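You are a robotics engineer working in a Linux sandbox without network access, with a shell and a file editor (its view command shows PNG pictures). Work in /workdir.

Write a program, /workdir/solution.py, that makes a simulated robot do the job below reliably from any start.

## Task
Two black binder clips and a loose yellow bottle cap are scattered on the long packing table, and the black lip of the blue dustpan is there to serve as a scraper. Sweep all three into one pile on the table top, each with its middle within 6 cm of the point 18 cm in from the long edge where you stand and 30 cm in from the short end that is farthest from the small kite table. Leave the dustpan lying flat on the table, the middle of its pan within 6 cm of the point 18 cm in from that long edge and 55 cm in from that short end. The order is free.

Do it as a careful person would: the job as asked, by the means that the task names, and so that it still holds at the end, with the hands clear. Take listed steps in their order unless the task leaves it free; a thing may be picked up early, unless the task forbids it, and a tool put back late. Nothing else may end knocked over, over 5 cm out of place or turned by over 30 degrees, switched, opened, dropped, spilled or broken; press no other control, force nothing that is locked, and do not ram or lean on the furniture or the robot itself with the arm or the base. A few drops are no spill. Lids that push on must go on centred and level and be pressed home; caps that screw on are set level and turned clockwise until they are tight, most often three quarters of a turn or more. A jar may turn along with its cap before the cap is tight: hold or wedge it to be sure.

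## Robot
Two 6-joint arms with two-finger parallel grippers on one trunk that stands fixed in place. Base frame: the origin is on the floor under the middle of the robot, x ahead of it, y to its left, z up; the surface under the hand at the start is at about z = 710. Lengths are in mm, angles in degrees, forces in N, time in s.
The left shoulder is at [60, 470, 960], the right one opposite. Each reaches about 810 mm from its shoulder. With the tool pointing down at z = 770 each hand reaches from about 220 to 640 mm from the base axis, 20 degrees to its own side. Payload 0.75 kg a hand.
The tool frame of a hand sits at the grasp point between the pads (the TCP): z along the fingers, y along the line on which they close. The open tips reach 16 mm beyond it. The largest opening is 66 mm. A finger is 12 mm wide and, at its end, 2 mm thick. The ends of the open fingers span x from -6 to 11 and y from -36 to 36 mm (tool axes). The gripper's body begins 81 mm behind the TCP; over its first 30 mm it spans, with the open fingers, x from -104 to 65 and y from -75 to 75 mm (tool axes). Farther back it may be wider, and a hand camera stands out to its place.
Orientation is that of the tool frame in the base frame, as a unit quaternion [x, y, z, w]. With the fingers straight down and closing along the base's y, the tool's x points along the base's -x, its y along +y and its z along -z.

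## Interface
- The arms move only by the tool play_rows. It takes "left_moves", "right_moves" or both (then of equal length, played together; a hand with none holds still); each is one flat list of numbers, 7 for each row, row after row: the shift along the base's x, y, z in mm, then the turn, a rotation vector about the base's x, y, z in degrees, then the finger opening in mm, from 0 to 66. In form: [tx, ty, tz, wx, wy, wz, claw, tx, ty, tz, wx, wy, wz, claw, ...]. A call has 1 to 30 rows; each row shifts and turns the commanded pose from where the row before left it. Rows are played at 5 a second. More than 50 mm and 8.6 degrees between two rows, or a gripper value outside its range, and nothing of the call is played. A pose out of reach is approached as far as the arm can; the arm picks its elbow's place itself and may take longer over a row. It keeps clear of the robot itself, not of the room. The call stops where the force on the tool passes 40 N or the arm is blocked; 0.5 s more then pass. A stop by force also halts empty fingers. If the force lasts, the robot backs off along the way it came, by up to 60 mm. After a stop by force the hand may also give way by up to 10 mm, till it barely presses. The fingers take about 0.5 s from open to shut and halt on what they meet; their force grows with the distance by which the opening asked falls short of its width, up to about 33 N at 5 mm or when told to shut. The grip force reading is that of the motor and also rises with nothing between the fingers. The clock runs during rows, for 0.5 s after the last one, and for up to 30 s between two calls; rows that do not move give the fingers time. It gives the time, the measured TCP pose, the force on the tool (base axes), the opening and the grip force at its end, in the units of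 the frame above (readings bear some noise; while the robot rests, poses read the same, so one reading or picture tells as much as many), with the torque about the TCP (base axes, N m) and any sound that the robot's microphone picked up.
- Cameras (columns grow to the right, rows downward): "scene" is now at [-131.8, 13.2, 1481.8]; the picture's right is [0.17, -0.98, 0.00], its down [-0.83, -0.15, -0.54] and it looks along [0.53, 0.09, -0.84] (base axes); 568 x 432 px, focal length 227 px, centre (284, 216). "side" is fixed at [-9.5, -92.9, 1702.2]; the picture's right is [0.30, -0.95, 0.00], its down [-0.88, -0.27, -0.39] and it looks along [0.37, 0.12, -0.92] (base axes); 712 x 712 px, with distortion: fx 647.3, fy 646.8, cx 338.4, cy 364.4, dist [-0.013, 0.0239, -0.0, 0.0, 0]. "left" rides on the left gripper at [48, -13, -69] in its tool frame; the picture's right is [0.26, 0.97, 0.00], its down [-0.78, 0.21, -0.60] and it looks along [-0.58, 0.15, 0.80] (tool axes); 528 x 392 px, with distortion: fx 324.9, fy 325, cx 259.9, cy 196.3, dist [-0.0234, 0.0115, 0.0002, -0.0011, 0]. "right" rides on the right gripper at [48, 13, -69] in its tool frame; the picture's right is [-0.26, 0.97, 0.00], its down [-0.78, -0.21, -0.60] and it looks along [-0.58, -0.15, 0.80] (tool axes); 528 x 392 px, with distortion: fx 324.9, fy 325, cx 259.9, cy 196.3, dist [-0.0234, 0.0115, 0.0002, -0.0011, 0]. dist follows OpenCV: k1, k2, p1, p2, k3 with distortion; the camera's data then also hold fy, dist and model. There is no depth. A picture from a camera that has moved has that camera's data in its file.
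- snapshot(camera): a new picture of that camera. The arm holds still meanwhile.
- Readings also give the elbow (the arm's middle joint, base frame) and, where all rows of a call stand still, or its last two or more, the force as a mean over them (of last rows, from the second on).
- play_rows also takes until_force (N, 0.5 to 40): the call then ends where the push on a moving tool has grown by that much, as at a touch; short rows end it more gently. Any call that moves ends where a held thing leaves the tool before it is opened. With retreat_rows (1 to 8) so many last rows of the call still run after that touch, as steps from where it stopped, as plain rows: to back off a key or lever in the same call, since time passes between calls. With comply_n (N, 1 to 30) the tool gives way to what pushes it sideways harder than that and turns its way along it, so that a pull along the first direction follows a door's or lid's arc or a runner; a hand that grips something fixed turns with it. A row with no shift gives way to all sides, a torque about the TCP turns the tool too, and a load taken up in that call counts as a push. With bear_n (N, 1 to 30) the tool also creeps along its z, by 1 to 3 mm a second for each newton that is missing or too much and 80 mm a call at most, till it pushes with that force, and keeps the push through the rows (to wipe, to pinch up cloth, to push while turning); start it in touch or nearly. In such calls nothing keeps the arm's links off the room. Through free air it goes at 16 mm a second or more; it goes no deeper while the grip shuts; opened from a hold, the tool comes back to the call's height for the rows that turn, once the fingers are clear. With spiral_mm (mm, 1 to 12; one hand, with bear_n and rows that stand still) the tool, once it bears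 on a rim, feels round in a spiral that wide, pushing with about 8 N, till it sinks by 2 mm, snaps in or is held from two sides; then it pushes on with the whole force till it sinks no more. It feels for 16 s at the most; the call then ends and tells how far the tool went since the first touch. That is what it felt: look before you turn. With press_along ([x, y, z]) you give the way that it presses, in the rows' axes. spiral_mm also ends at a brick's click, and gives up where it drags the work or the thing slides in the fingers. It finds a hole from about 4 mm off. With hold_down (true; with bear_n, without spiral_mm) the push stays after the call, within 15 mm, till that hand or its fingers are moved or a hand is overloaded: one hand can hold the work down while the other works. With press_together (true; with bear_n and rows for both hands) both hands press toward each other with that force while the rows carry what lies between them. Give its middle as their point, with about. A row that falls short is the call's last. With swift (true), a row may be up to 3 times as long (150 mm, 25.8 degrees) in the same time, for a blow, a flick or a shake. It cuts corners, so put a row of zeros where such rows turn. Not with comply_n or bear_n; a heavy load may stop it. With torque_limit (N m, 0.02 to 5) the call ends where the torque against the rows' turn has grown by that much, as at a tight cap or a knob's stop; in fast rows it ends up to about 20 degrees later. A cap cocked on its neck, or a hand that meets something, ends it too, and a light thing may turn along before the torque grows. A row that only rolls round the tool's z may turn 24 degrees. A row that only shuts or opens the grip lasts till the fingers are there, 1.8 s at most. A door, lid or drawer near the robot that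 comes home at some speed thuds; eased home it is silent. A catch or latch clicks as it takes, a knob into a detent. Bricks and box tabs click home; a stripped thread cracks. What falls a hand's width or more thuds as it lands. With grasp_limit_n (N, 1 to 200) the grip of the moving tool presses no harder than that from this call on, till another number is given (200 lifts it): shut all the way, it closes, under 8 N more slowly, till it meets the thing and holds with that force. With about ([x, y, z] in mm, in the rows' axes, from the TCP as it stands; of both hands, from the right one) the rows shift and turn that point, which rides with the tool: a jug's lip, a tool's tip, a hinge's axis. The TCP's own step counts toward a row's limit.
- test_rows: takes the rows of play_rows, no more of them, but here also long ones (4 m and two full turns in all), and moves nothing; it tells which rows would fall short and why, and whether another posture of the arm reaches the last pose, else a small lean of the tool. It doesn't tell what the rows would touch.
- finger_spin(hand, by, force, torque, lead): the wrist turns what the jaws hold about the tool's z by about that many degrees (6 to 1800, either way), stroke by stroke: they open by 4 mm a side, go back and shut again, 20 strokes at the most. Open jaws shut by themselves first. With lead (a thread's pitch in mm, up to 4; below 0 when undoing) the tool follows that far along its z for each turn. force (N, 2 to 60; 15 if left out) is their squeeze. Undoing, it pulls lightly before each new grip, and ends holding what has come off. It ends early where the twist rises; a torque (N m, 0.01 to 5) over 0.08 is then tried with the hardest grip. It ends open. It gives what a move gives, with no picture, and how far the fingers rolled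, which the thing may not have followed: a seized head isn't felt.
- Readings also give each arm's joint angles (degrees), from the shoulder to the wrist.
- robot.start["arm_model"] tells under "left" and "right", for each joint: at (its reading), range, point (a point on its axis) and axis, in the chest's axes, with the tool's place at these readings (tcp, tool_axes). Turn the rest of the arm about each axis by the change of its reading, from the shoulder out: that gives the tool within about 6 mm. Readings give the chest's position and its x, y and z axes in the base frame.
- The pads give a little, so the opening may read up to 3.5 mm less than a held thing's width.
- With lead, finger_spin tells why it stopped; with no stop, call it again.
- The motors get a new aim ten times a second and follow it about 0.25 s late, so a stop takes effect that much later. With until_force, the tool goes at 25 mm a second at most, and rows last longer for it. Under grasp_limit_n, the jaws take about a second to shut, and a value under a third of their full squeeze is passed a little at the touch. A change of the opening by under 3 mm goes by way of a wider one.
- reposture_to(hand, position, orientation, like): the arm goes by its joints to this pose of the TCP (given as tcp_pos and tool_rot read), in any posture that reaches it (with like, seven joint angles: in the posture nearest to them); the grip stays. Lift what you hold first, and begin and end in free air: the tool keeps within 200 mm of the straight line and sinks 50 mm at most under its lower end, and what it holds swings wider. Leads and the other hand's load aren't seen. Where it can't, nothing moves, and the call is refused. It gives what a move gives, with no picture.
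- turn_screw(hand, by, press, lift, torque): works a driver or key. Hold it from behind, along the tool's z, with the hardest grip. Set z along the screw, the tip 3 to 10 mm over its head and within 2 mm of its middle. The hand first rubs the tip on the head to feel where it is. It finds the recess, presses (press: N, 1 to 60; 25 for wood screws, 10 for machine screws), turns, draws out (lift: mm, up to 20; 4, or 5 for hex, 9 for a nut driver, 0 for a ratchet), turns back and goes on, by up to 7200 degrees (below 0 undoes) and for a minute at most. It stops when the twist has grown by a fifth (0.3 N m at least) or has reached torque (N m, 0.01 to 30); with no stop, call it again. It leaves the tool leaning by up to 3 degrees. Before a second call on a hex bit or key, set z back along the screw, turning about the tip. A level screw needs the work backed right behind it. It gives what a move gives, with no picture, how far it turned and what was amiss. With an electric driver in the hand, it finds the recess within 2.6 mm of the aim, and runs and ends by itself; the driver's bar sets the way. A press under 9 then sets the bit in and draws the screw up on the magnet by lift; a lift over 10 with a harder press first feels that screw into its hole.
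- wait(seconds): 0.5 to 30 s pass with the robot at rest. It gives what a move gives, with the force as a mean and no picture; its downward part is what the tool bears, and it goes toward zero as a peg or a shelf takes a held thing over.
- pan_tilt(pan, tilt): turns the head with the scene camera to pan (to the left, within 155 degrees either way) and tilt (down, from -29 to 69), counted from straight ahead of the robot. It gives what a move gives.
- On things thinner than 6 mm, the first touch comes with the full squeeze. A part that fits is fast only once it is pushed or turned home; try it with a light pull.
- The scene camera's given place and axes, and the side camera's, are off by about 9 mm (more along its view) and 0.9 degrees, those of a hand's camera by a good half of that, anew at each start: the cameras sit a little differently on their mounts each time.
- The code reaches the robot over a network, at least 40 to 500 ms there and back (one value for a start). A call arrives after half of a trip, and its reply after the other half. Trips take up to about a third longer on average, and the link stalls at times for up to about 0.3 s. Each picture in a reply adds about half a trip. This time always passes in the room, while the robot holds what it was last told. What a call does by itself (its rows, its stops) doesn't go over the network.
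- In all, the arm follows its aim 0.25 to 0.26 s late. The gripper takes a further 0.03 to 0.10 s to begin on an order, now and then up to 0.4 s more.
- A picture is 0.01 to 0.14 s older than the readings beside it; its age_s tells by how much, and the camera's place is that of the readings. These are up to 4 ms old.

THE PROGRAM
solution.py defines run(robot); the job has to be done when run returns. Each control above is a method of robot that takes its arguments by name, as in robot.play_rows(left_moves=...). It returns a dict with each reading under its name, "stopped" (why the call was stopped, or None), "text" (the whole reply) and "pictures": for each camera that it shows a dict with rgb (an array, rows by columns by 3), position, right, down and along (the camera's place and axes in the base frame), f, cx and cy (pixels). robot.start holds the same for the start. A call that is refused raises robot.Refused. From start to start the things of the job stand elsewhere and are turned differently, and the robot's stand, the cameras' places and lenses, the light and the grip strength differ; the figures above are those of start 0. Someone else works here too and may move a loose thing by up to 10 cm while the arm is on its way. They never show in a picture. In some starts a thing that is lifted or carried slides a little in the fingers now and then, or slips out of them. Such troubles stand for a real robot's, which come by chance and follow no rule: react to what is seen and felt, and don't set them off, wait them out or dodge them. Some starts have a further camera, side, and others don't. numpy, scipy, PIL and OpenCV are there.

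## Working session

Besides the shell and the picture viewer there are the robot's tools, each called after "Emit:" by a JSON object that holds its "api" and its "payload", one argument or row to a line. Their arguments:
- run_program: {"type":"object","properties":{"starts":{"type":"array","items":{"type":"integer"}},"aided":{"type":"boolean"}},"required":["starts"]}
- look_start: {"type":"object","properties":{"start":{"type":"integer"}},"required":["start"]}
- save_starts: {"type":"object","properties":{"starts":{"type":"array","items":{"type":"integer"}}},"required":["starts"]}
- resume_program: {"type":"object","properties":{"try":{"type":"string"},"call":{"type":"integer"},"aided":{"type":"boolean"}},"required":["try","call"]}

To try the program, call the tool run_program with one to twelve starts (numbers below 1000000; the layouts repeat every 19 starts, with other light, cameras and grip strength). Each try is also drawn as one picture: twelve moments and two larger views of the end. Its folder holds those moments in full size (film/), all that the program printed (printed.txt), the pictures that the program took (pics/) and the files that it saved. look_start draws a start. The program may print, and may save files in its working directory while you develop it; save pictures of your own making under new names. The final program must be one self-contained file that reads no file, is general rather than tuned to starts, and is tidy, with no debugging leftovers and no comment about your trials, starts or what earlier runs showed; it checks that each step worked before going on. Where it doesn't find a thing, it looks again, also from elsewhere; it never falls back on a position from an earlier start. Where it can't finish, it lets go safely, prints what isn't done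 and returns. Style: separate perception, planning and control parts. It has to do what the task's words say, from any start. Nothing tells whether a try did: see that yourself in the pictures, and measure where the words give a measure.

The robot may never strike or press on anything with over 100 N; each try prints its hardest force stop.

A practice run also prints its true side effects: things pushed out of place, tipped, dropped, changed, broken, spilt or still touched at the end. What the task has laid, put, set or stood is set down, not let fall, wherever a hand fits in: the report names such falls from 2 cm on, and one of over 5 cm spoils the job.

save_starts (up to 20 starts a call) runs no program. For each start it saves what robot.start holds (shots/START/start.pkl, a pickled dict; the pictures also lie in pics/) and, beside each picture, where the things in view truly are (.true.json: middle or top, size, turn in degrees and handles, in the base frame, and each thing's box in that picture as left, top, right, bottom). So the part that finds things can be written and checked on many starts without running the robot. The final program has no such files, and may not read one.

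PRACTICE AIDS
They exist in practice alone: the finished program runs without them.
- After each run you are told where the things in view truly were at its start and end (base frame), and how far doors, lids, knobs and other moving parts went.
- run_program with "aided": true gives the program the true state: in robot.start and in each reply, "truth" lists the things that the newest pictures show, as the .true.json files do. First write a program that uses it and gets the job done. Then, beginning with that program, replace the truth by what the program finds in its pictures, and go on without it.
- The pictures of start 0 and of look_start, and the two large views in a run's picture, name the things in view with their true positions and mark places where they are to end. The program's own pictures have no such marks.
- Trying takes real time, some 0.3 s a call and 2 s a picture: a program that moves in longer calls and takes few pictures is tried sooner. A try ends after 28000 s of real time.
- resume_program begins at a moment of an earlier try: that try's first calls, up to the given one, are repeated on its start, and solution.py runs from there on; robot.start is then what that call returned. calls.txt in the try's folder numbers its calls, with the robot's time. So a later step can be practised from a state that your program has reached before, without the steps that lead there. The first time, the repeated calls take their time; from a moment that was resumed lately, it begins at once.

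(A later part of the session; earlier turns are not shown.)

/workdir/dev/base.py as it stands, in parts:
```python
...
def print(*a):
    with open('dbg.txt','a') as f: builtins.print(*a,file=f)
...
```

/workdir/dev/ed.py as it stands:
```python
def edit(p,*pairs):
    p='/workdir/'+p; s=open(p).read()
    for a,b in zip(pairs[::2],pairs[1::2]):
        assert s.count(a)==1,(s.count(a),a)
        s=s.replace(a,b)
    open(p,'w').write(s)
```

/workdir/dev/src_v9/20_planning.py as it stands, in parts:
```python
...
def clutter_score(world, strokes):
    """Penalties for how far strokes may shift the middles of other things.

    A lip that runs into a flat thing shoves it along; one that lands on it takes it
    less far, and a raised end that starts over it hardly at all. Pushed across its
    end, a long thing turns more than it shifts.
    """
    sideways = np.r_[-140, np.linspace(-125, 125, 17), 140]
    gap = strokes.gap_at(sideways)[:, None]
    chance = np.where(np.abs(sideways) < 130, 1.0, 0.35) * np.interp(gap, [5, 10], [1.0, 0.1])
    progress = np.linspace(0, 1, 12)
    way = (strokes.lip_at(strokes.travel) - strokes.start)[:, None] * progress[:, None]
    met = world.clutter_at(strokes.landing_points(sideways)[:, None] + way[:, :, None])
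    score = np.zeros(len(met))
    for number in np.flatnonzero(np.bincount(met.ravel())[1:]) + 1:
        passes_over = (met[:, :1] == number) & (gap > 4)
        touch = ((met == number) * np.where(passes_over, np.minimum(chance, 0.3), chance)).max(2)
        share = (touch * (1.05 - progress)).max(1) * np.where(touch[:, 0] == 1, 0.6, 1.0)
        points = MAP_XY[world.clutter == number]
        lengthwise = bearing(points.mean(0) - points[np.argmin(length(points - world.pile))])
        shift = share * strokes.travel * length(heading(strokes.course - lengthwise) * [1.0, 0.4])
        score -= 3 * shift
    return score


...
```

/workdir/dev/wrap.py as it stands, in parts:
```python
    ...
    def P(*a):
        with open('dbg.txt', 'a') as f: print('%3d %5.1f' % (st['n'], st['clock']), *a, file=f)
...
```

View /workdir/pics/a.png

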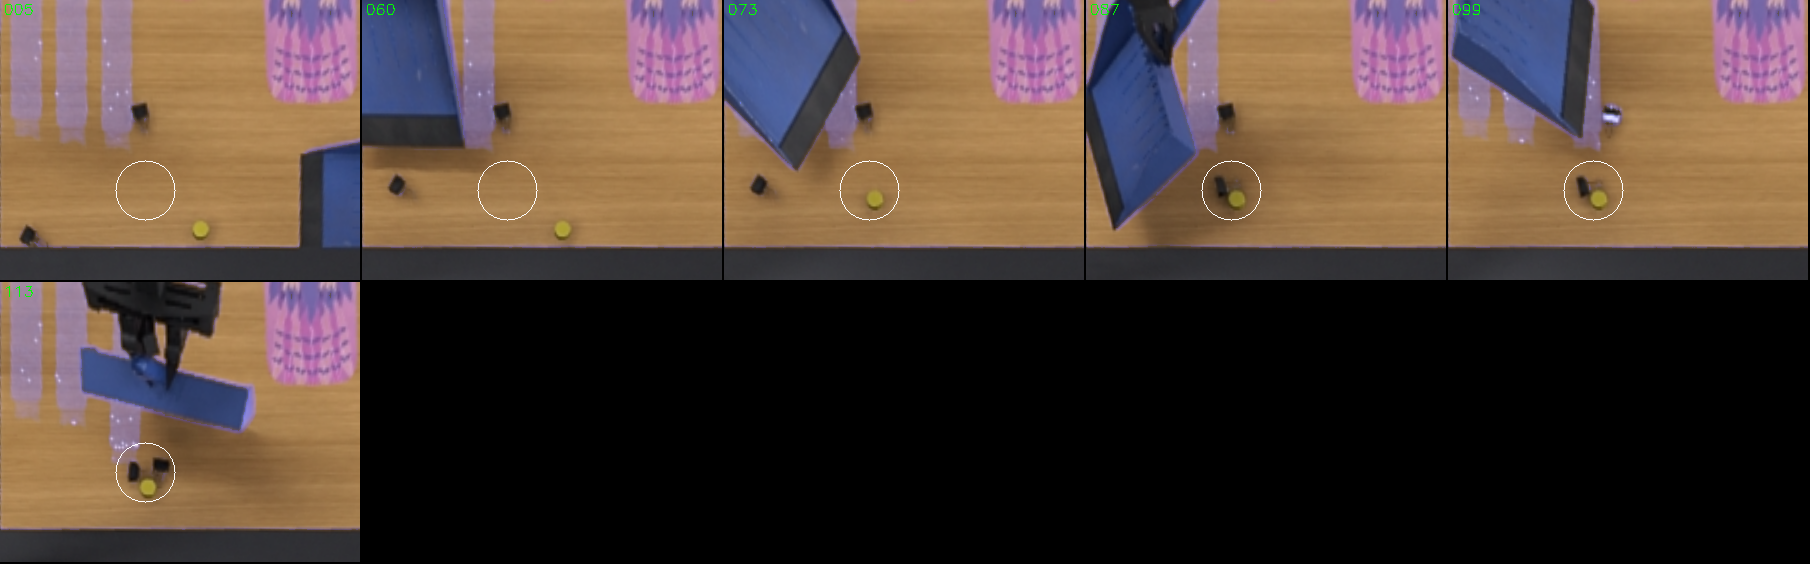

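```bash
cd /workdir/dev && python3 opt.py > optA.txt; python3 - <<'E'
from ed import edit
edit('src/20_planning.py',
'''    chance = np.where(np.abs(sideways) < 130, 1.0, 0.35) * np.interp(gap, [5, 10], [1.0, 0.1])
''','''    on_lip = np.where(np.abs(sideways) < 130, 1.0, 0.35)
    running_into = on_lip * np.interp(gap, [5, 10], [1.0, 0.1])
    starting_over = on_lip * np.interp(gap, [4, 4.5, 8], [1.0, 0.3, 0.04])
''',
'''        passes_over = (met[:, :1] == number) & (gap > 4)
        touch = ((met == number) * np.where(passes_over, np.minimum(chance, 0.3), chance)).max(2)
''','''        chance = np.where(met[:, :1] == number, starting_over, running_into)
        touch = ((met == number) * chance).max(2)
''')
E
./build.sh dev; python3 opt.py > optB.txt; paste -d'\n' optA.txt optB.txt | cut -c1-170
```

```text
4 020 [ 80. 103.]  -22 l Bdrag c-124 f-135 t163 cl149 |  -49 l Bpush c-127 f-127 t90 cl85 |  -54 l Bdrag c-127 f-127 t140 cl134
4 020 [ 80. 103.]   13 l Bdrag c-124 f-135 t163 cl113 |  -21 l Bpush c-107 f-107 t90 cl28 |  -27 l Bpush c-127 f-127 t90 cl65
4 021 [ 83. 103.]  -21 l Bdrag c-125 f-136 t167 cl154 |  -49 l Bpush c-128 f-128 t90 cl86 |  -55 l Bdrag c-128 f-128 t140 cl135
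4 021 [ 83. 103.]   14 l Bdrag c-125 f-136 t167 cl117 |  -19 l Bpush c-108 f-108 t90 cl29 |  -28 l Bpush c-88 f-88 t135 cl48
4 023 [ 83. 103.]  -13 l Bpush c-128 f-128 t156 cl150 |  -51 l Bpush c-128 f-128 t135 cl129 |  -55 l Bpush c-128 f-128 t90 cl87
4 023 [ 83. 103.]   22 l Bpush c-128 f-128 t156 cl114 |  -13 l Bpush c-88 f-88 t135 cl39 |  -13 l Bpush c-108 f-108 t90 cl29
4 024 [ 82. 104.]  -22 l Bpush c-124 f-113 t159 cl145 |  -53 l Bpush c-128 f-128 t90 cl86 |  -59 l Bdrag c-128 f-128 t140 cl134
4 024 [ 82. 104.]   12 l Bpush c-124 f-113 t159 cl111 |  -14 l Bpush c-108 f-108 t90 cl28 |  -18 l Bpush c-128 f-128 t90 cl65
4 026 [ 81. 104.]  -12 l Bpush c-124 f-135 t158 cl143 |  -44 l Bpush c-127 f-127 t135 cl127 |  -48 l Bpush c-127 f-127 t90 cl85
4 026 [ 81. 104.]   51 l Bdrag c-114 f-135 t171 cl64 |   -8 l Bpush c-107 f-107 t90 cl28 |  -13 l Bpush c-87 f-87 t135 cl39
4 028 [ 81. 103.]  -11 l Bpush c-128 f-128 t155 cl148 |  -50 l Bpush c-128 f-128 t135 cl128 |  -53 l Bpush c-128 f-128 t90 cl85
4 028 [ 81. 103.]   51 l Bpush c-114 f-135 t163 cl61 |  -13 l Bpush c-108 f-108 t90 cl28 |  -20 l Bpush c-128 f-128 t135 cl97
4 030 [ 82. 102.]  -21 l Bpush c-125 f-114 t157 cl143 |  -53 l Bpush c-128 f-128 t135 cl129 |  -55 l Bpush c-128 f-128 t90 cl87
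4 030 [ 82. 102.]   13 l Bpush c-125 f-114 t157 cl109 |  -13 l Bpush c-108 f-108 t90 cl28 |  -23 l Bpush c-128 f-128 t135 cl98
4 031 [ 83. 104.]  -17 l Bpush c-125 f-114 t159 cl146 |  -49 l Bpush c-128 f-128 t90 cl86 |  -52 l Bdrag c-128 f-128 t142 cl136
4 031 [ 83. 104.]   17 l Bpush c-125 f-114 t159 cl111 |  -13 l Bpush c-128 f-128 t90 cl65 |  -19 l Bpush c-108 f-108 t90 cl29
4 031 [ 82. 102.]  -21 l Bpush c-124 f-113 t157 cl144 |  -53 l Bpush c-128 f-128 t135 cl129 |  -56 l Bpush c-128 f-128 t90 cl87
4 031 [ 82. 102.]   44 l Bdrag c-115 f-136 t169 cl64 |  -14 l Bpush c-108 f-108 t90 cl29 |  -22 l Bpush c-128 f-128 t135 cl98
7 020 [ 81. 218.]   66 l Bdrag c-100 f-121 t274 cl102 |   35 l Bdrag c-90 f-90 t97 cl10 |   -1 l Bdrag c-110 f-110 t99 cl54
7 020 [ 81. 218.]   96 l Bpush c-107 f-118 t260 cl83 |   38 l Bdrag c-90 f-90 t97 cl10 |   29 l Bdrag c-90 f-90 t140 cl25
7 022 [ 81. 214.]   61 l Bpush c-103 f-114 t256 cl100 |   23 l Bdrag c-90 f-90 t97 cl10 |    0 l Bdrag c-104 f-125 t211 cl81
7 022 [ 81. 214.]   85 l Bpush c-103 f-114 t256 cl76 |   26 l Bdrag c-90 f-90 t97 cl10 |   16 l Bpush c-107 f-118 t136 cl35
7 023 [ 84. 217.]   70 l Bpush c-103 f-114 t260 cl104 |   34 l Bdrag c-91 f-91 t97 cl10 |    7 l Bdrag c-104 f-125 t214 cl83
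7 023 [ 84. 217.]   95 l Bpush c-103 f-114 t260 cl78 |   38 l Bdrag c-91 f-91 t97 cl10 |   29 l Bpush c-107 f-118 t197 cl61
7 026 [ 82. 217.]   69 l Bpush c-103 f-114 t259 cl103 |   36 l Bdrag c-90 f-90 t97 cl10 |    5 l Bdrag c-104 f-125 t214 cl83
7 026 [ 82. 217.]  107 l Bpush c-110 f-110 t256 cl80 |   39 l Bpush c-110 f-110 t195 cl57 |   39 l Bdrag c-90 f-90 t97 cl10
7 028 [ 82. 218.]   72 l Bpush c-103 f-114 t260 cl103 |   39 l Bdrag c-90 f-90 t97 cl10 |    9 l Bdrag c-104 f-125 t214 cl83
7 028 [ 82. 218.]   97 l Bpush c-103 f-114 t260 cl78 |   42 l Bdrag c-90 f-90 t97 cl10 |   32 l Bdrag c-90 f-90 t140 cl30
7 031 [ 81. 217.]   78 l Bpush c-106 f-106 t256 cl99 |   40 l Bdrag c-90 f-90 t97 cl10 |   15 l Bdrag c-107 f-118 t207 cl78
7 031 [ 81. 217.]  104 l Bpush c-106 f-106 t256 cl73 |   44 l Bdrag c-90 f-90 t97 cl10 |   25 l Bdrag c-90 f-90 t140 cl30
7 031 [ 83. 217.]   55 l Bpush c-100 f-121 t268 cl108 |   28 l Bdrag c-90 f-90 t97 cl10 |   -3 l Bdrag c-110 f-110 t97 cl60
7 031 [ 83. 217.]  107 l Bpush c-110 f-110 t257 cl80 |   40 l Bpush c-110 f-110 t195 cl57 |   39 l Bpush c-110 f-110 t135 cl33
10 020 [28. 86.]   82 l push c-114 f-125 t116 cl0
10 020 [28. 86.]   84 l Bpush c-108 f-108 t115 cl17
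10 022 [28. 86.]   83 l push c-114 f-125 t116 cl0
10 022 [28. 86.]   84 l Bpush c-108 f-108 t115 cl17
10 023 [28. 87.]   82 l Bpush c-107 f-107 t116 cl19
10 023 [28. 87.]   84 l Bpush c-107 f-107 t116 cl18
10 026 [27. 87.]   83 l Bpush c-107 f-107 t115 cl19
10 026 [27. 87.]   84 l Bpush c-107 f-107 t115 cl17
10 027 [28. 85.]   82 l push c-114 f-125 t116 cl0
10 027 [28. 85.]   84 l Bpush c-108 f-108 t114 cl17
10 028 [27. 86.]   82 l Bpush c-107 f-107 t115 cl19
10 028 [27. 86.]   84 l Bpush c-107 f-107 t115 cl17
10 031 [29. 86.]   84 l push c-115 f-126 t117 cl0
10 031 [29. 86.]   84 l Bpush c-108 f-108 t116 cl18
11 020 [ 25. 217.]  194 l drag c-99 f-88 t252 cl0
11 020 [ 25. 217.]  194 l drag c-99 f-88 t252 cl0
11 022 [ 24. 216.]  191 l drag c-99 f-88 t250 cl0
11 022 [ 24. 216.]  191 l drag c-99 f-88 t250 cl0
11 023 [ 26. 217.]  193 l drag c-100 f-89 t251 cl0
11 023 [ 26. 217.]  193 l drag c-100 f-89 t251 cl0
11 026 [ 26. 217.]  195 l drag c-92 f-92 t248 cl0
11 026 [ 26. 217.]  195 l drag c-92 f-92 t248 cl0
11 028 [ 25. 216.]  197 l drag c-92 f-92 t248 cl0
11 028 [ 25. 216.]  197 l drag c-92 f-92 t248 cl0
11 031 [ 25. 216.]  192 l drag c-99 f-88 t251 cl0
11 031 [ 25. 216.]  192 l drag c-99 f-88 t251 cl0
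16 021 [157.  11.]    0 l push c-96 f-96 t90 cl74 |  -27 l push c-96 f-96 t135 cl111 |  -31 l push c-116 f-116 t90 cl105
16 021 [157.  11.]   98 l Bdrag c-179 f-168 t192 cl48 |   53 l Bdrag c-179 f-168 t204 cl51 |    4 l Bdrag c-179 f-168 t98 cl24
16 022 [157.  11.]    5 l push c-96 f-96 t90 cl74 |  -22 l push c-96 f-96 t135 cl111 |  -26 l push c-116 f-116 t90 cl105
16 022 [157.  11.]  103 l Bdrag c-179 f-168 t191 cl48 |   58 l Bdrag c-179 f-168 t204 cl51 |    8 l Bdrag c-179 f-168 t98 cl24
16 024 [157.  11.]    1 l push c-96 f-96 t90 cl75 |  -23 l push c-96 f-96 t135 cl112 |  -27 l push c-116 f-116 t90 cl106
16 024 [157.  11.]  103 l Bdrag c-179 f-168 t191 cl48 |   58 l Bdrag c-179 f-168 t204 cl51 |    8 l Bdrag c-179 f-168 t98 cl24
16 025 [157.  11.]    1 l push c-96 f-96 t90 cl75 |  -23 l push c-96 f-96 t135 cl112 |  -69 l push c-116 f-116 t90 cl106
16 025 [157.  11.]  103 l Bdrag c-179 f-168 t191 cl48 |   58 l Bdrag c-179 f-168 t204 cl51 |    9 l Bdrag c-179 f-168 t144 cl36
16 026 [157.  10.]   -4 l push c-96 f-96 t90 cl75 |  -28 l push c-96 f-96 t135 cl113 |  -34 l push c-116 f-116 t90 cl107
16 026 [157.  10.]   98 l Bdrag c-179 f-168 t192 cl48 |   53 l Bdrag c-179 f-168 t204 cl51 |    4 l Bdrag c-179 f-168 t98 cl24
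16 027 [156.  11.]    1 l push c-95 f-95 t90 cl75 |  -23 l push c-95 f-95 t135 cl112 |  -26 l push c-115 f-115 t90 cl106
16 027 [156.  11.]  103 l Bdrag c-179 f-168 t190 cl47 |   58 l Bdrag c-179 f-168 t204 cl51 |    8 l Bdrag c-179 f-168 t98 cl24
16 030 [159.  12.]    1 l push c-95 f-95 t90 cl74 |  -23 l push c-95 f-95 t135 cl112 |  -28 l push c-115 f-115 t90 cl106
16 030 [159.  12.]  104 l Bdrag c-179 f-168 t194 cl48 |   58 l Bdrag c-179 f-168 t204 cl51 |   10 l Bdrag c-179 f-168 t144 cl36
```

Emit:
{"api": "run_program", "payload": {
  "starts": [475054,475035,475016,760016,380016,190016,950004,475004,380004,950007,380007,855007],
  "aided": true
}}

```text
start 475054: the program ran to its end; ended at 235 s after 112 calls; force stops 0; side effects: none; picture: runs/034_start475054/film.png
truly, at the start (base frame, mm): binder clip middle [252.0, 314.0, 718.0], turned 153.0 degrees; packing table front top [300.0, -360.0, 710.0], turned -90.0 degrees; binder clip middle [494.0, 98.0, 718.0], turned 104.0 degrees; lid middle [270.0, -20.0, 717.0], turned -90.0 degrees; dustpan middle [309.0, -394.0, 742.0], turned 90.0 degrees
truly, at the end (base frame, mm): binder clip middle [341.0, 102.0, 718.0], turned -147.0 degrees; packing table front top [300.0, -360.0, 710.0], turned -90.0 degrees; binder clip middle [380.0, 103.0, 718.0], turned 90.0 degrees; lid middle [329.0, 78.0, 717.0], turned -109.0 degrees; dustpan middle [364.0, -109.0, 742.0], turned -90.0 degrees
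Trying again: the dustpan is not where it was seen
The clips and the cap are in the pile, and the dustpan lies at its place.

start 475035: the program ran to its end; ended at 271 s after 113 calls; force stops 0; side effects: none; picture: runs/034_start475035/film.png
truly, at the start (base frame, mm): binder clip middle [252.0, 314.0, 718.0], turned 153.0 degrees; packing table front top [300.0, -360.0, 710.0], turned -90.0 degrees; binder clip middle [494.0, 98.0, 718.0], turned 104.0 degrees; lid middle [270.0, -20.0, 717.0], turned -90.0 degrees; dustpan middle [309.0, -394.0, 742.0], turned 90.0 degrees
truly, at the end (base frame, mm): binder clip middle [342.0, 100.0, 718.0], turned -150.0 degrees; packing table front top [300.0, -360.0, 710.0], turned -90.0 degrees; binder clip middle [381.0, 101.0, 718.0], turned 93.0 degrees; lid middle [329.0, 78.0, 717.0], turned -101.0 degrees; dustpan middle [362.0, -107.0, 742.0], turned -90.0 degrees
Trying again: the dustpan is not where it was seen
The clips and the cap are in the pile, and the dustpan lies at its place.

start 475016: the program ran to its end; ended at 168 s after 80 calls; force stops 0; side effects: none; picture: runs/034_start475016/film.png
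truly, at the start (base frame, mm): binder clip middle [252.0, 314.0, 718.0], turned 153.0 degrees; packing table front top [300.0, -360.0, 710.0], turned -90.0 degrees; binder clip middle [494.0, 98.0, 718.0], turned 104.0 degrees; lid middle [270.0, -20.0, 717.0], turned -90.0 degrees; dustpan middle [309.0, -394.0, 742.0], turned 90.0 degrees
truly, at the end (base frame, mm): binder clip middle [327.0, 107.0, 718.0], turned -145.0 degrees; packing table front top [300.0, -360.0, 710.0], turned -90.0 degrees; binder clip middle [364.0, 114.0, 718.0], turned 89.0 degrees; lid middle [335.0, 66.0, 717.0], turned -91.0 degrees; dustpan middle [355.0, -112.0, 742.0], turned -74.0 degrees
The clips and the cap are in the pile, and the dustpan lies at its place.

start 760016: the program ran to its end; ended at 233 s after 120 calls; force stops 0; side effects: dustpan was dropped, not set down; picture: runs/034_start760016/film.png
truly, at the start (base frame, mm): binder clip middle [252.0, 314.0, 718.0], turned 153.0 degrees; packing table front top [300.0, -360.0, 710.0], turned -90.0 degrees; binder clip middle [494.0, 98.0, 718.0], turned 104.0 degrees; lid middle [270.0, -20.0, 717.0], turned -90.0 degrees; dustpan middle [309.0, -394.0, 742.0], turned 90.0 degrees
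truly, at the end (base frame, mm): binder clip middle [320.0, 103.0, 718.0], turned -143.0 degrees; packing table front top [300.0, -360.0, 710.0], turned -90.0 degrees; binder clip middle [355.0, 105.0, 718.0], turned 78.0 degrees; lid middle [321.0, 64.0, 717.0], turned -86.0 degrees; dustpan middle [352.0, -116.0, 742.0], turned -75.0 degrees
Trying again: the left arm stopped: stopped in row 2 (left hand): the held thing left the tool; the commanded pose is now the measured one
Trying again: the left arm stopped: stopped in row 9 (left hand): the held thing left the tool; the commanded pose is now the measured one
The clips and the cap are in the pile, and the dustpan lies at its place.

start 380016: the program ran to its end; ended at 219 s after 105 calls; force stops 0; side effects: none; picture: runs/034_start380016/film.png
truly, at the start (base frame, mm): binder clip middle [252.0, 314.0, 718.0], turned 153.0 degrees; packing table front top [300.0, -360.0, 710.0], turned -90.0 degrees; binder clip middle [494.0, 98.0, 718.0], turned 104.0 degrees; lid middle [270.0, -20.0, 717.0], turned -90.0 degrees; dustpan middle [309.0, -394.0, 742.0], turned 90.0 degrees
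truly, at the end (base frame, mm): binder clip middle [346.0, 79.0, 718.0], turned -148.0 degrees; packing table front top [300.0, -360.0, 710.0], turned -90.0 degrees; binder clip middle [379.0, 90.0, 718.0], turned 112.0 degrees; lid middle [331.0, 58.0, 717.0], turned -99.0 degrees; dustpan middle [349.0, -113.0, 742.0], turned -76.0 degrees
The clips and the cap are in the pile, and the dustpan lies at its place.

start 190016: the program ran to its end; ended at 269 s after 127 calls; force stops 0; side effects: none; picture: runs/034_start190016/film.png
truly, at the start (base frame, mm): binder clip middle [252.0, 314.0, 718.0], turned 153.0 degrees; packing table front top [300.0, -360.0, 710.0], turned -90.0 degrees; binder clip middle [494.0, 98.0, 718.0], turned 104.0 degrees; lid middle [270.0, -20.0, 717.0], turned -90.0 degrees; dustpan middle [309.0, -394.0, 742.0], turned 90.0 degrees
truly, at the end (base frame, mm): binder clip middle [352.0, 85.0, 718.0], turned -147.0 degrees; packing table front top [300.0, -360.0, 710.0], turned -90.0 degrees; binder clip middle [390.0, 96.0, 718.0], turned 99.0 degrees; lid middle [334.0, 58.0, 717.0], turned -88.0 degrees; dustpan middle [349.0, -113.0, 742.0], turned -76.0 degrees
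Trying again: the dustpan is not where it was seen
The clips and the cap are in the pile, and the dustpan lies at its place.

start 950004: the program ran to its end; ended at 177 s after 90 calls; force stops 0; side effects: none; picture: runs/034_start950004/film.png
truly, at the start (base frame, mm): binder clip middle [417.0, 196.0, 718.0], turned 90.0 degrees; packing table front top [300.0, -360.0, 710.0], turned -90.0 degrees; binder clip middle [478.0, -105.0, 718.0], turned 163.0 degrees; lid middle [270.0, -20.0, 717.0], turned -90.0 degrees; dustpan middle [322.0, -336.0, 742.0], turned -179.0 degrees
truly, at the end (base frame, mm): binder clip middle [358.0, 110.0, 718.0], turned 44.0 degrees; packing table front top [300.0, -360.0, 710.0], turned -90.0 degrees; binder clip middle [342.0, 66.0, 718.0], turned 133.0 degrees; lid middle [318.0, 75.0, 717.0], turned -90.0 degrees; dustpan middle [346.0, -106.0, 742.0], turned -75.0 degrees
Trying again: the dustpan left the fingers
The clips and the cap are in the pile, and the dustpan lies at its place.

start 475004: the program ran to its end; ended at 148 s after 81 calls; force stops 0; side effects: none; picture: runs/034_start475004/film.png
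truly, at the start (base frame, mm): binder clip middle [417.0, 196.0, 718.0], turned 90.0 degrees; packing table front top [300.0, -360.0, 710.0], turned -90.0 degrees; binder clip middle [478.0, -105.0, 718.0], turned 163.0 degrees; lid middle [270.0, -20.0, 717.0], turned -90.0 degrees; dustpan middle [322.0, -336.0, 742.0], turned -179.0 degrees
truly, at the end (base frame, mm): binder clip middle [359.0, 113.0, 718.0], turned 59.0 degrees; packing table front top [300.0, -360.0, 710.0], turned -90.0 degrees; binder clip middle [354.0, 66.0, 718.0], turned 147.0 degrees; lid middle [327.0, 78.0, 717.0], turned -97.0 degrees; dustpan middle [355.0, -118.0, 742.0], turned -75.0 degrees
Trying again: the dustpan has slid in the fingers
The clips and the cap are in the pile, and the dustpan lies at its place.

start 380004: the program ran to its end; ended at 146 s after 74 calls; force stops 0; side effects: none; picture: runs/034_start380004/film.png
truly, at the start (base frame, mm): binder clip middle [417.0, 196.0, 718.0], turned 90.0 degrees; packing table front top [300.0, -360.0, 710.0], turned -90.0 degrees; binder clip middle [478.0, -105.0, 718.0], turned 163.0 degrees; lid middle [270.0, -20.0, 717.0], turned -90.0 degrees; dustpan middle [322.0, -336.0, 742.0], turned -179.0 degrees
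truly, at the end (base frame, mm): binder clip middle [358.0, 119.0, 718.0], turned 53.0 degrees; packing table front top [300.0, -360.0, 710.0], turned -90.0 degrees; binder clip middle [369.0, 62.0, 718.0], turned 161.0 degrees; lid middle [339.0, 71.0, 717.0], turned -86.0 degrees; dustpan middle [352.0, -110.0, 742.0], turned -76.0 degrees
The clips and the cap are in the pile, and the dustpan lies at its place.

start 950007: the program ran to its end; ended at 165 s after 75 calls; force stops 0; side effects: none; picture: runs/034_start950007/film.png
truly, at the start (base frame, mm): binder clip middle [422.0, 299.0, 718.0], turned 134.0 degrees; packing table front top [300.0, -360.0, 710.0], turned -90.0 degrees; binder clip middle [447.0, 51.0, 718.0], turned -40.0 degrees; lid middle [270.0, -20.0, 717.0], turned -90.0 degrees; dustpan middle [313.0, -286.0, 742.0], turned -93.0 degrees
truly, at the end (base frame, mm): binder clip middle [363.0, 106.0, 718.0], turned 161.0 degrees; packing table front top [300.0, -360.0, 710.0], turned -90.0 degrees; binder clip middle [372.0, 74.0, 718.0], turned -37.0 degrees; lid middle [329.0, 56.0, 717.0], turned -106.0 degrees; dustpan middle [347.0, -114.0, 742.0], turned -77.0 degrees
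The clips and the cap are in the pile, and the dustpan lies at its place.

start 380007: the program ran to its end; ended at 162 s after 75 calls; force stops 0; side effects: none; picture: runs/034_start380007/film.png
truly, at the start (base frame, mm): binder clip middle [422.0, 299.0, 718.0], turned 134.0 degrees; packing table front top [300.0, -360.0, 710.0], turned -90.0 degrees; binder clip middle [447.0, 51.0, 718.0], turned -40.0 degrees; lid middle [270.0, -20.0, 717.0], turned -90.0 degrees; dustpan middle [313.0, -286.0, 742.0], turned -93.0 degrees
truly, at the end (base frame, mm): binder clip middle [364.0, 105.0, 718.0], turned 160.0 degrees; packing table front top [300.0, -360.0, 710.0], turned -90.0 degrees; binder clip middle [368.0, 75.0, 718.0], turned -35.0 degrees; lid middle [327.0, 78.0, 717.0], turned -95.0 degrees; dustpan middle [348.0, -113.0, 742.0], turned -77.0 degrees
The clips and the cap are in the pile, and the dustpan lies at its place.

start 855007: the program ran to its end; ended at 203 s after 101 calls; force stops 0; side effects: none; picture: runs/034_start855007/film.png
truly, at the start (base frame, mm): binder clip middle [422.0, 299.0, 718.0], turned 134.0 degrees; packing table front top [300.0, -360.0, 710.0], turned -90.0 degrees; binder clip middle [447.0, 51.0, 718.0], turned -39.0 degrees; lid middle [270.0, -20.0, 717.0], turned -90.0 degrees; dustpan middle [313.0, -286.0, 742.0], turned -93.0 degrees
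truly, at the end (base frame, mm): binder clip middle [350.0, 113.0, 718.0], turned 157.0 degrees; packing table front top [300.0, -360.0, 710.0], turned -90.0 degrees; binder clip middle [382.0, 87.0, 718.0], turned -54.0 degrees; lid middle [343.0, 70.0, 717.0], turned -101.0 degrees; dustpan middle [349.0, -115.0, 742.0], turned -77.0 degrees
Trying again: the dustpan left the fingers
Trying again: the left arm stopped: stopped in row 12 (left hand): the held thing left the tool; the commanded pose is now the measured one
The clips and the cap are in the pile, and the dustpan lies at its place.
```

```bash
cd /workdir && cat runs/034_start760016/dbg.txt | cut -c1-190
```

```text
  5   8.9 TABLE pile (347.8,88.7) yaw 0.18
  6   8.9 SEEN cap(272,-21):133/46 clip(507,100):160/53 clip(259,324):251/33
  6   8.9 PICK right lean 8 slide 35 pan lip (310,-221) yaw 89.5 true (310,-223) 89.7
  9  20.3   over (-2.1,2.5,-1.0) (-0.4,0.3,-4.8)
 13  25.6     r 3 tcp(310,-456,751) op22 F7 lip(311,-223) z(0,0) y89 p0 rel(0,-8,0) g(-234,-1,41) l(270,-20) b(252,314) b(494,98)
 14  27.2     r 5 tcp(348,-453,777) op22 F14 lip(346,-224) z(0,-1) y90 p6 rel(-1,-14,-1) g(-235,-1,42)
 15  31.0     r 16 tcp(347,-400,944) op22 F11 lip(348,-220) z(71,72) y89 p32 rel(0,-40,-1) g(-239,0,42)
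 16  31.0   hold (0.2,3.2,-3.7) (-0.0,-0.5,0.8) hinge 40.1
 16  31.0 SEEN cap(272,-21):133/46 clip(507,100):160/53 clip(259,324):251/33
 16  31.0 LAY right lip (349,-279) yaw -90 lean 8 slide (0)
 17  47.3     r 30 tcp(355,-106,945) op22 F21 lip(355,-284) z(69,70) y-90 p33 rel(0,-41,0) g(-240,-1,41)
 18  47.3   hold (-0.3,-6.3,5.9) (0.0,-1.1,0.3) hinge 41.9
 19  50.4     r 11 tcp(353,-72,830) op22 F20 lip(348,-283) z(0,0) y-91 p19 rel(0,-28,1) g(-239,0,43)
 20  52.4     r 7 tcp(353,-43,756) op22 F21 lip(350,-278) z(0,0) y-90 p0 rel(0,-9,1) g(-236,-1,43)
 21  53.2     r 1 tcp(354,-39,753) op21 F24 lip(353,-274) z(0,0) y-90 p0 rel(0,-8,1) g(-236,-1,43)
 22  54.8     r 3 tcp(355,-38,748) op66 F12 lip(353,-274) z(0,0) y-90 p0 rel(0,-7,1) g(-237,-1,38)
 25  62.2 SEEN cap(272,-21):133/46 clip(507,100):160/53 clip(259,324):251/33
 25  62.2 PICK left lean 24 slide 0 pan lip (353,-272) yaw -90.8 true (353,-274) -90.6
 28  70.2   over (1.7,7.1,0.8) (-0.6,0.6,-0.2)
 32  75.7     l 3 tcp(353,-46,749) op22 F12 lip(352,-274) z(0,0) y-90 p0 rel(0,-24,0) g(-228,-3,39)
 33  76.9     l 3 tcp(354,-49,770) op22 F10 lip(351,-274) z(0,0) y-91 p5 rel(0,-29,0) g(-229,-3,39)
 34  79.7     l 11 tcp(355,-66,906) op24 F8 lip(367,-246) z(0,6) y-87 p2 rel(1,-27,-3) g(-188,-10,185)
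 35  79.7   hold None
 36  80.9     l 3 tcp(356,-64,915) op0 F9 lip(367,-245) z(-1,15) y-87 p0 rel(4,-25,-3) g(-182,-17,196) STOP stopped in row 2 (left hand): the held thing left the tool; the commanded pose is 
 36  80.9 PRINT Trying again: the left arm stopped: stopped in row 2 (left hand): the held thing left the tool; the commanded pose is now the measured one
 37  82.9     l 3 tcp(357,-64,914) op66 F1 lip(367,-245) z(-1,15) y-87 p0 rel(4,-25,-3) g(-182,-16,195)
 40  87.0 SEEN cap(271,-21):133/46 clip(507,100):160/53 clip(259,324):251/33
 40  87.0 PICK left lean 24 slide 0 pan lip (369,-244) yaw -89.1 true (367,-245) -88.0
 43  95.1   over (2.7,5.7,-6.6) (-0.6,-2.9,-1.6)
 47 100.4     l 3 tcp(364,-18,756) op21 F19 lip(369,-246) z(0,16) y-88 p0 rel(4,-24,-1) g(-228,-4,38) l(269,-19) b(252,314) b(494,98)
 48 101.6     l 3 tcp(363,-19,777) op21 F10 lip(371,-242) z(9,1) y-89 p5 rel(-2,-29,1) g(-229,-3,39) l(269,-18) b(252,314) b(494,98)
 49 103.9     l 11 tcp(363,-40,871) op0 F8 lip(370,-246) z(0,16) y-88 p0 rel(4,-25,-1) g(-207,-11,153) STOP stopped in row 9 (left hand): the held thing left the tool; the commanded pose is 
 49 103.9 PRINT Trying again: the left arm stopped: stopped in row 9 (left hand): the held thing left the tool; the commanded pose is now the measured one
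 50 105.9     l 3 tcp(364,-40,871) op66 F7 lip(370,-246) z(0,16) y-88 p0 rel(4,-25,-2) g(-207,-10,153)
 53 110.1 SEEN cap(270,-19):132/46 clip(507,100):160/53 clip(260,324):251/33
 53 110.1 PICK left lean 24 slide 0 pan lip (370,-244) yaw -89.6 true (370,-246) -88.3
 56 117.7   over (0.7,6.1,-5.6) (-0.4,-3.0,-1.4)
 60 123.1     l 3 tcp(369,-19,758) op21 F4 lip(374,-248) z(0,16) y-89 p0 rel(4,-24,-1) g(-228,-4,39) l(273,-18) b(252,314) b(494,98)
 61 124.3     l 3 tcp(367,-20,776) op21 F11 lip(370,-245) z(0,11) y-89 p5 rel(2,-29,-1) g(-230,-3,40) l(272,-17) b(252,314) b(494,98)
 62 127.0     l 11 tcp(366,-36,904) op21 F11 lip(366,-247) z(87,97) y-89 p15 rel(2,-40,0) g(-231,-2,40)
 63 127.0   hold (0.2,-4.7,2.8) (0.0,0.1,0.6) hinge 40.5
 64 129.0     l 6 tcp(437,36,942) op21 F31 lip(523,-121) z(75,83) y-59 p30 rel(2,-41,2) g(-233,-1,40)
 65 129.0   hold (-4.8,-1.6,5.8) (-0.4,0.7,-0.3) hinge 42.2
 65 129.0 SEEN cap(274,-17):129/46 clip(507,100):159/53 clip(259,324):251/33
 65 129.0 SWEEP left drag (186,306)->(327,274) yaw 178 pitch 39 skew 11 bank 0 score 56 exp (274,-17) (507,100) (348,310)
 66 139.2     l 30 tcp(401,253,950) op21 F20 lip(223,254) z(85,78) y178 p32 rel(-2,-37,0) g(-235,1,39)
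 67 140.2     l 2 tcp(388,301,952) op21 F18 lip(214,300) z(80,72) y178 p33 rel(-2,-38,-1) g(-236,1,41)
 68 140.2   hold (-1.9,-3.8,-2.2) (-1.2,0.0,0.4) hinge 38.1
 69 141.6     l 3 tcp(368,310,921) op21 F16 lip(209,315) z(32,30) y177 p38 rel(-1,-38,0) g(-237,1,42)
 70 143.4     l 6 tcp(346,306,890) op22 F15 lip(187,312) z(0,0) y178 p38 rel(0,-34,0) g(-237,1,42)
 71 145.2     l 6 tcp(419,289,888) op21 F15 lip(258,296) z(0,0) y177 p37 rel(0,-31,0) g(-237,2,43) l(272,-17) b(283,309) b(494,98)
 72 147.0     l 6 tcp(487,274,887) op21 F18 lip(327,280) z(0,0) y178 p37 rel(0,-30,0) g(-235,2,43) l(272,-17) b(352,296) b(494,98)
 73 147.9     l 2 tcp(466,282,886) op21 F20 lip(301,290) z(4,2) y177 p36 rel(-1,-29,0) g(-236,2,43)
 74 150.3     l 9 tcp(468,278,956) op21 F10 lip(283,283) z(97,94) y178 p28 rel(-1,-29,0) g(-235,1,43)
 75 150.3   hold (2.5,2.2,-2.4) (0.2,-0.0,0.5) hinge 28.5
 76 151.7     l 3 tcp(520,282,980) op22 F18 lip(406,286) z(59,57) y177 p51 rel(-1,-35,1) g(-237,1,43)
 77 151.7   hold (-0.7,-0.4,-0.8) (1.0,-0.0,1.0) hinge 35.5
 77 151.7 SEEN cap(274,-18):129/46 clip(359,306):217/53 clip(507,101):160/33
 77 151.7 SWEEP left drag (271,-83)->(343,20) yaw -124 pitch 31 skew 0 bank 0 score 137 exp (338,74) (359,306) (507,101)
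 78 158.4     l 10 tcp(435,70,952) op22 F33 lip(325,-62) z(72,83) y-127 p33 rel(1,-36,3) g(-234,0,44)
 79 158.4   hold (3.7,3.4,-0.3) (1.4,2.0,-2.5) hinge 36.5
 80 160.3     l 5 tcp(398,66,898) op22 F28 lip(296,-79) z(31,29) y-125 p31 rel(-1,-37,0) g(-234,1,44)
 81 161.7     l 4 tcp(374,61,872) op22 F20 lip(275,-82) z(0,1) y-124 p32 rel(1,-35,-1) g(-233,1,44)
 82 163.5     l 6 tcp(407,113,870) op21 F23 lip(307,-31) z(0,0) y-124 p31 rel(0,-32,-1) g(-233,2,45) l(298,21) b(352,296) b(494,98)
 83 165.3     l 6 tcp(446,166,867) op21 F21 lip(346,19) z(0,0) y-124 p30 rel(0,-29,0) g(-233,1,45) l(336,73) b(352,296) b(494,98)
 84 166.2     l 2 tcp(437,152,869) op21 F11 lip(334,8) z(0,0) y-124 p31 rel(0,-29,0) g(-233,1,44)
 85 168.8     l 10 tcp(432,147,941) op21 F11 lip(318,-17) z(103,103) y-124 p21 rel(0,-31,0) g(-233,0,44)
 86 168.8   hold (-0.1,-0.6,1.4) (-0.2,-0.2,0.1) hinge 31.6
 87 171.2     l 7 tcp(561,277,978) op21 F28 lip(480,165) z(72,72) y-125 p43 rel(0,-31,0) g(-235,1,45)
 88 171.2   hold (-4.9,-0.6,0.4) (-0.4,-0.6,-0.9) hinge 31.1
 88 171.2 SEEN cap(337,72):20/46 clip(359,306):217/53 clip(508,101):160/33
 88 171.2 SWEEP left drag (423,372)->(410,124) yaw 87 pitch 47 skew 0 bank 5 score 129 exp (337,72) (349,109) (508,100)
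 89 182.1     l 30 tcp(429,252,987) op21 F21 lip(500,326) z(55,67) y52 p54 rel(1,-40,-1) g(-236,0,42)
 90 183.9     l 6 tcp(403,246,991) op21 F18 lip(418,349) z(58,71) y88 p54 rel(0,-39,-2) g(-236,0,43)
 91 183.9   hold (-11.4,-9.1,8.6) (0.1,1.4,0.3) hinge 39.0
 92 185.6     l 4 tcp(413,252,943) op21 F4 lip(433,382) z(21,41) y88 p46 rel(0,-38,-1) g(-237,-1,43)
 93 187.0     l 4 tcp(413,254,911) op21 F17 lip(437,392) z(-5,16) y87 p44 rel(0,-34,-1) g(-236,0,43)
 94 189.6     l 10 tcp(412,124,913) op21 F18 lip(432,265) z(0,17) y88 p43 rel(-1,-30,-1) g(-237,1,43) l(336,73) b(365,231) b(494,98)
 95 192.2     l 10 tcp(403,-2,912) op21 F25 lip(425,139) z(0,16) y86 p43 rel(-1,-28,-1) g(-238,1,43) l(336,73) b(358,105) b(494,98)
 96 193.2     l 2 tcp(401,19,908) op22 F27 lip(418,166) z(2,14) y87 p41 rel(-2,-27,-1) g(-237,1,43) l(336,73) b(358,104) b(494,98)
 97 195.3     l 8 tcp(407,20,972) op22 F11 lip(426,189) z(83,98) y87 p34 rel(-2,-28,-1) g(-237,1,44)
 98 195.3   hold (13.0,2.3,-7.2) (0.0,0.8,0.3) hinge 28.0
 99 197.0     l 4 tcp(446,118,963) op22 F28 lip(453,298) z(92,94) y88 p31 rel(1,-29,-1) g(-237,0,44)
100 197.0   hold (1.2,-2.4,-0.4) (-0.0,-0.2,0.5) hinge 29.2
100 197.0 SEEN cap(338,72):19/46 clip(356,118):30/53 clip(507,100):159/34
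100 197.0 SWEEP left drag (591,162)->(397,156) yaw -9 pitch 39 skew -11 bank -5 score 83 exp (338,72) (356,118) (367,104)
101 203.2     l 17 tcp(440,176,983) op22 F7 lip(595,163) z(99,83) y-9 p38 rel(1,-28,1) g(-236,-2,45)
102 203.2   hold (-4.6,2.1,-0.5) (-1.0,0.2,-0.4) hinge 30.0
103 204.9     l 4 tcp(440,175,932) op22 F5 lip(578,171) z(35,15) y-9 p44 rel(1,-35,0) g(-237,-2,45)
104 206.2     l 4 tcp(444,171,904) op22 F22 lip(593,161) z(13,1) y-8 p40 rel(3,-30,0) g(-235,-2,44)
105 208.5     l 8 tcp(345,171,899) op22 F18 lip(498,162) z(14,1) y-7 p39 rel(3,-25,0) g(-234,-2,45) l(336,73) b(358,104) b(450,110)
106 210.7     l 8 tcp(251,163,900) op22 F18 lip(404,156) z(15,0) y-8 p39 rel(3,-23,0) g(-234,-2,46) l(322,65) b(321,103) b(356,105)
107 211.7     l 2 tcp(268,162,899) op22 F16 lip(419,150) z(0,9) y-2 p39 rel(9,-24,-2) g(-234,-3,45) l(321,64) b(320,103) b(355,105)
108 214.5     l 11 tcp(272,165,968) op22 F12 lip(464,149) z(126,107) y-8 p24 rel(1,-26,0) g(-235,-3,47)
109 214.5   hold (-1.6,-1.7,3.3) (0.3,-0.1,1.0) hinge 26.3
110 215.9     l 3 tcp(329,163,962) op22 F17 lip(507,135) z(92,97) y-8 p29 rel(1,-27,1) g(-235,-2,46)
111 215.9   hold (-2.7,0.5,1.2) (0.1,-0.0,0.3) hinge 26.7
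111 215.9 SEEN cap(323,64):34/46 clip(369,100):24/44 clip(310,112):44/49
111 215.9 LAY left lip (379,-275) yaw -75 lean 16 slide (0)
112 219.5     l 12 tcp(338,-59,918) op22 F28 lip(383,-227) z(31,30) y-75 p33 rel(0,-49,1) g(-243,-2,52)
113 219.5   hold (1.9,-0.9,-3.3) (0.3,-1.0,-0.3) hinge 50.4
114 222.6     l 11 tcp(334,-78,831) op22 F31 lip(389,-283) z(-1,-1) y-75 p17 rel(0,-34,-1) g(-239,-3,53)
115 224.6     l 7 tcp(330,-53,762) op22 F16 lip(394,-279) z(1,1) y-75 p0 rel(0,-16,0) g(-234,-4,52)
116 225.6     l 2 tcp(332,-54,761) op21 F19 lip(397,-281) z(4,4) y-74 p0 rel(0,-17,0) g(-235,-4,51)
117 227.8     l 3 tcp(332,-54,761) op65 F6 lip(397,-282) z(0,0) y-74 p0 rel(0,-18,0) g(-237,-3,51)
117 227.8     TEXT .0, 68.8, 5.3, 42.8, -16.5] | left_elbow: [190.6, 234.7, 1103.4] | left hand out of reach, approached as far as the arm can: row 1 (row 1: the arm can't take that pose fro
120 232.4 SEEN cap(324,63):34/46 clip(309,113):45/49 clip(369,100):24/51
120 232.4 PRINT The clips and the cap are in the pile, and the dustpan lies at its place.
120 232.4 END l(321,64) b(320,103) b(355,105) pan middle (16,-3)
```

```bash
cd /workdir && for s in 950004 855007; do echo == $s; grep -B4 -A4 "left the" runs/034_start$s/dbg.txt | cut -c1-190; done; cd dev; python3 - <<'E'
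from slv import *
with Pool(2) as P: print(P.map(one,[d[8:] for d in sorted(glob.glob('../runs/034*'))]))
E
```

```text
== 950004
 38  85.9   over (0.4,-1.2,-4.5) (-2.5,-0.6,3.0)
 42  92.0     l 3 tcp(361,-39,756) op22 F20 lip(361,-275) z(0,0) y-90 p0 rel(0,-24,0) g(-236,-1,46)
 43  93.3     l 3 tcp(362,-41,774) op21 F12 lip(359,-274) z(3,0) y-91 p4 rel(-1,-28,1) g(-237,-1,46)
 44  96.5     l 12 tcp(361,-60,912) op0 F8 lip(358,-231) z(-1,11) y-90 p0 rel(4,-25,-1) g(-174,-8,194)
 44  96.5 PRINT Trying again: the dustpan left the fingers
 45  98.2     l 3 tcp(362,-59,914) op66 F7 lip(358,-230) z(0,16) y-90 p0 rel(5,-25,-1) g(-172,-10,196)
 49 102.5 SEEN clip(431,193):130/53 clip(363,86):10/33 cap(264,-15):136/46
 49 102.5 PICK left lean 16 slide 0 pan lip (361,-230) yaw -90.7 true (358,-230) -90.3
 52 109.4   over (-4.4,-3.9,-12.6) (-2.8,-5.6,2.9)
== 855007
  9  20.4   over (0.4,-1.8,0.8) (-0.2,3.8,-3.6)
 13  27.1     r 3 tcp(314,-218,748) op22 F8 lip(304,-457) z(0,0) y-92 p0 rel(0,-8,0) g(-240,-3,38) l(270,-20) b(422,299) b(447,51)
 14  28.8     r 5 tcp(352,-220,774) op22 F17 lip(341,-455) z(0,0) y-92 p6 rel(0,-14,0) g(-240,-2,38)
 15  32.8     r 16 tcp(350,-273,946) op0 F9 lip(343,-437) z(0,0) y-90 p0 rel(0,-8,-2) g(-165,5,236)
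 15  32.8 PRINT Trying again: the dustpan left the fingers
 16  34.6     r 3 tcp(350,-273,948) op66 F8 lip(343,-437) z(0,0) y-90 p0 rel(0,-8,-2) g(-164,5,238)
 19  42.0 SEEN cap(271,-21):136/46 clip(431,306):231/53 clip(434,38):94/43
 19  42.0 PICK right lean 8 slide 0 pan lip (342,-433) yaw -90.8 true (343,-437) -90.6
 22  52.1   over (-0.5,-2.6,-1.2) (-0.2,3.7,-3.3)
--
 49 108.5 PICK left lean 24 slide 0 pan lip (357,-273) yaw -91.6 true (358,-276) -91.6
 52 115.1   over (-2.5,4.1,-4.5) (1.3,-1.4,-1.9)
 56 121.7     l 3 tcp(366,-46,756) op22 F20 lip(357,-276) z(0,0) y-91 p0 rel(0,-24,1) g(-230,1,46)
 57 123.1     l 3 tcp(365,-47,775) op22 F11 lip(356,-274) z(-1,-1) y-91 p4 rel(0,-28,0) g(-232,1,47)
 58 126.2     l 12 tcp(367,-67,892) op0 F12 lip(357,-279) z(0,0) y-92 p0 rel(1,-25,1) g(-212,1,182) STOP stopped in row 12 (left hand): the held thing left the tool; the commanded pose is no
 58 126.2 PRINT Trying again: the left arm stopped: stopped in row 12 (left hand): the held thing left the tool; the commanded pose is now the measured one
 59 128.0     l 3 tcp(367,-67,891) op66 F7 lip(357,-279) z(0,0) y-92 p0 rel(1,-25,1) g(-212,1,181)
 62 132.6 SEEN cap(271,-21):136/46 clip(431,306):231/53 clip(360,70):19/33
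 62 132.6 PICK left lean 24 slide 0 pan lip (356,-275) yaw -92.4 true (357,-279) -92.3
 65 139.1   over (-2.4,4.6,-4.3) (1.3,-1.5,-2.0)
[(16, '034_start190016', 2), (4, '034_start380004', '?'), (7, '034_start380007', 2), (16, '034_start380016', 1), (4, '034_start475004', 2), (16, '034_start475016', 1), (16, '034_start475035', 2), (16, '034_start475054', 1), (16, '034_start760016', '?'), (7, '034_start855007', 2), (4, '034_start950004', '?'), (7, '034_start950007', '?')]
```

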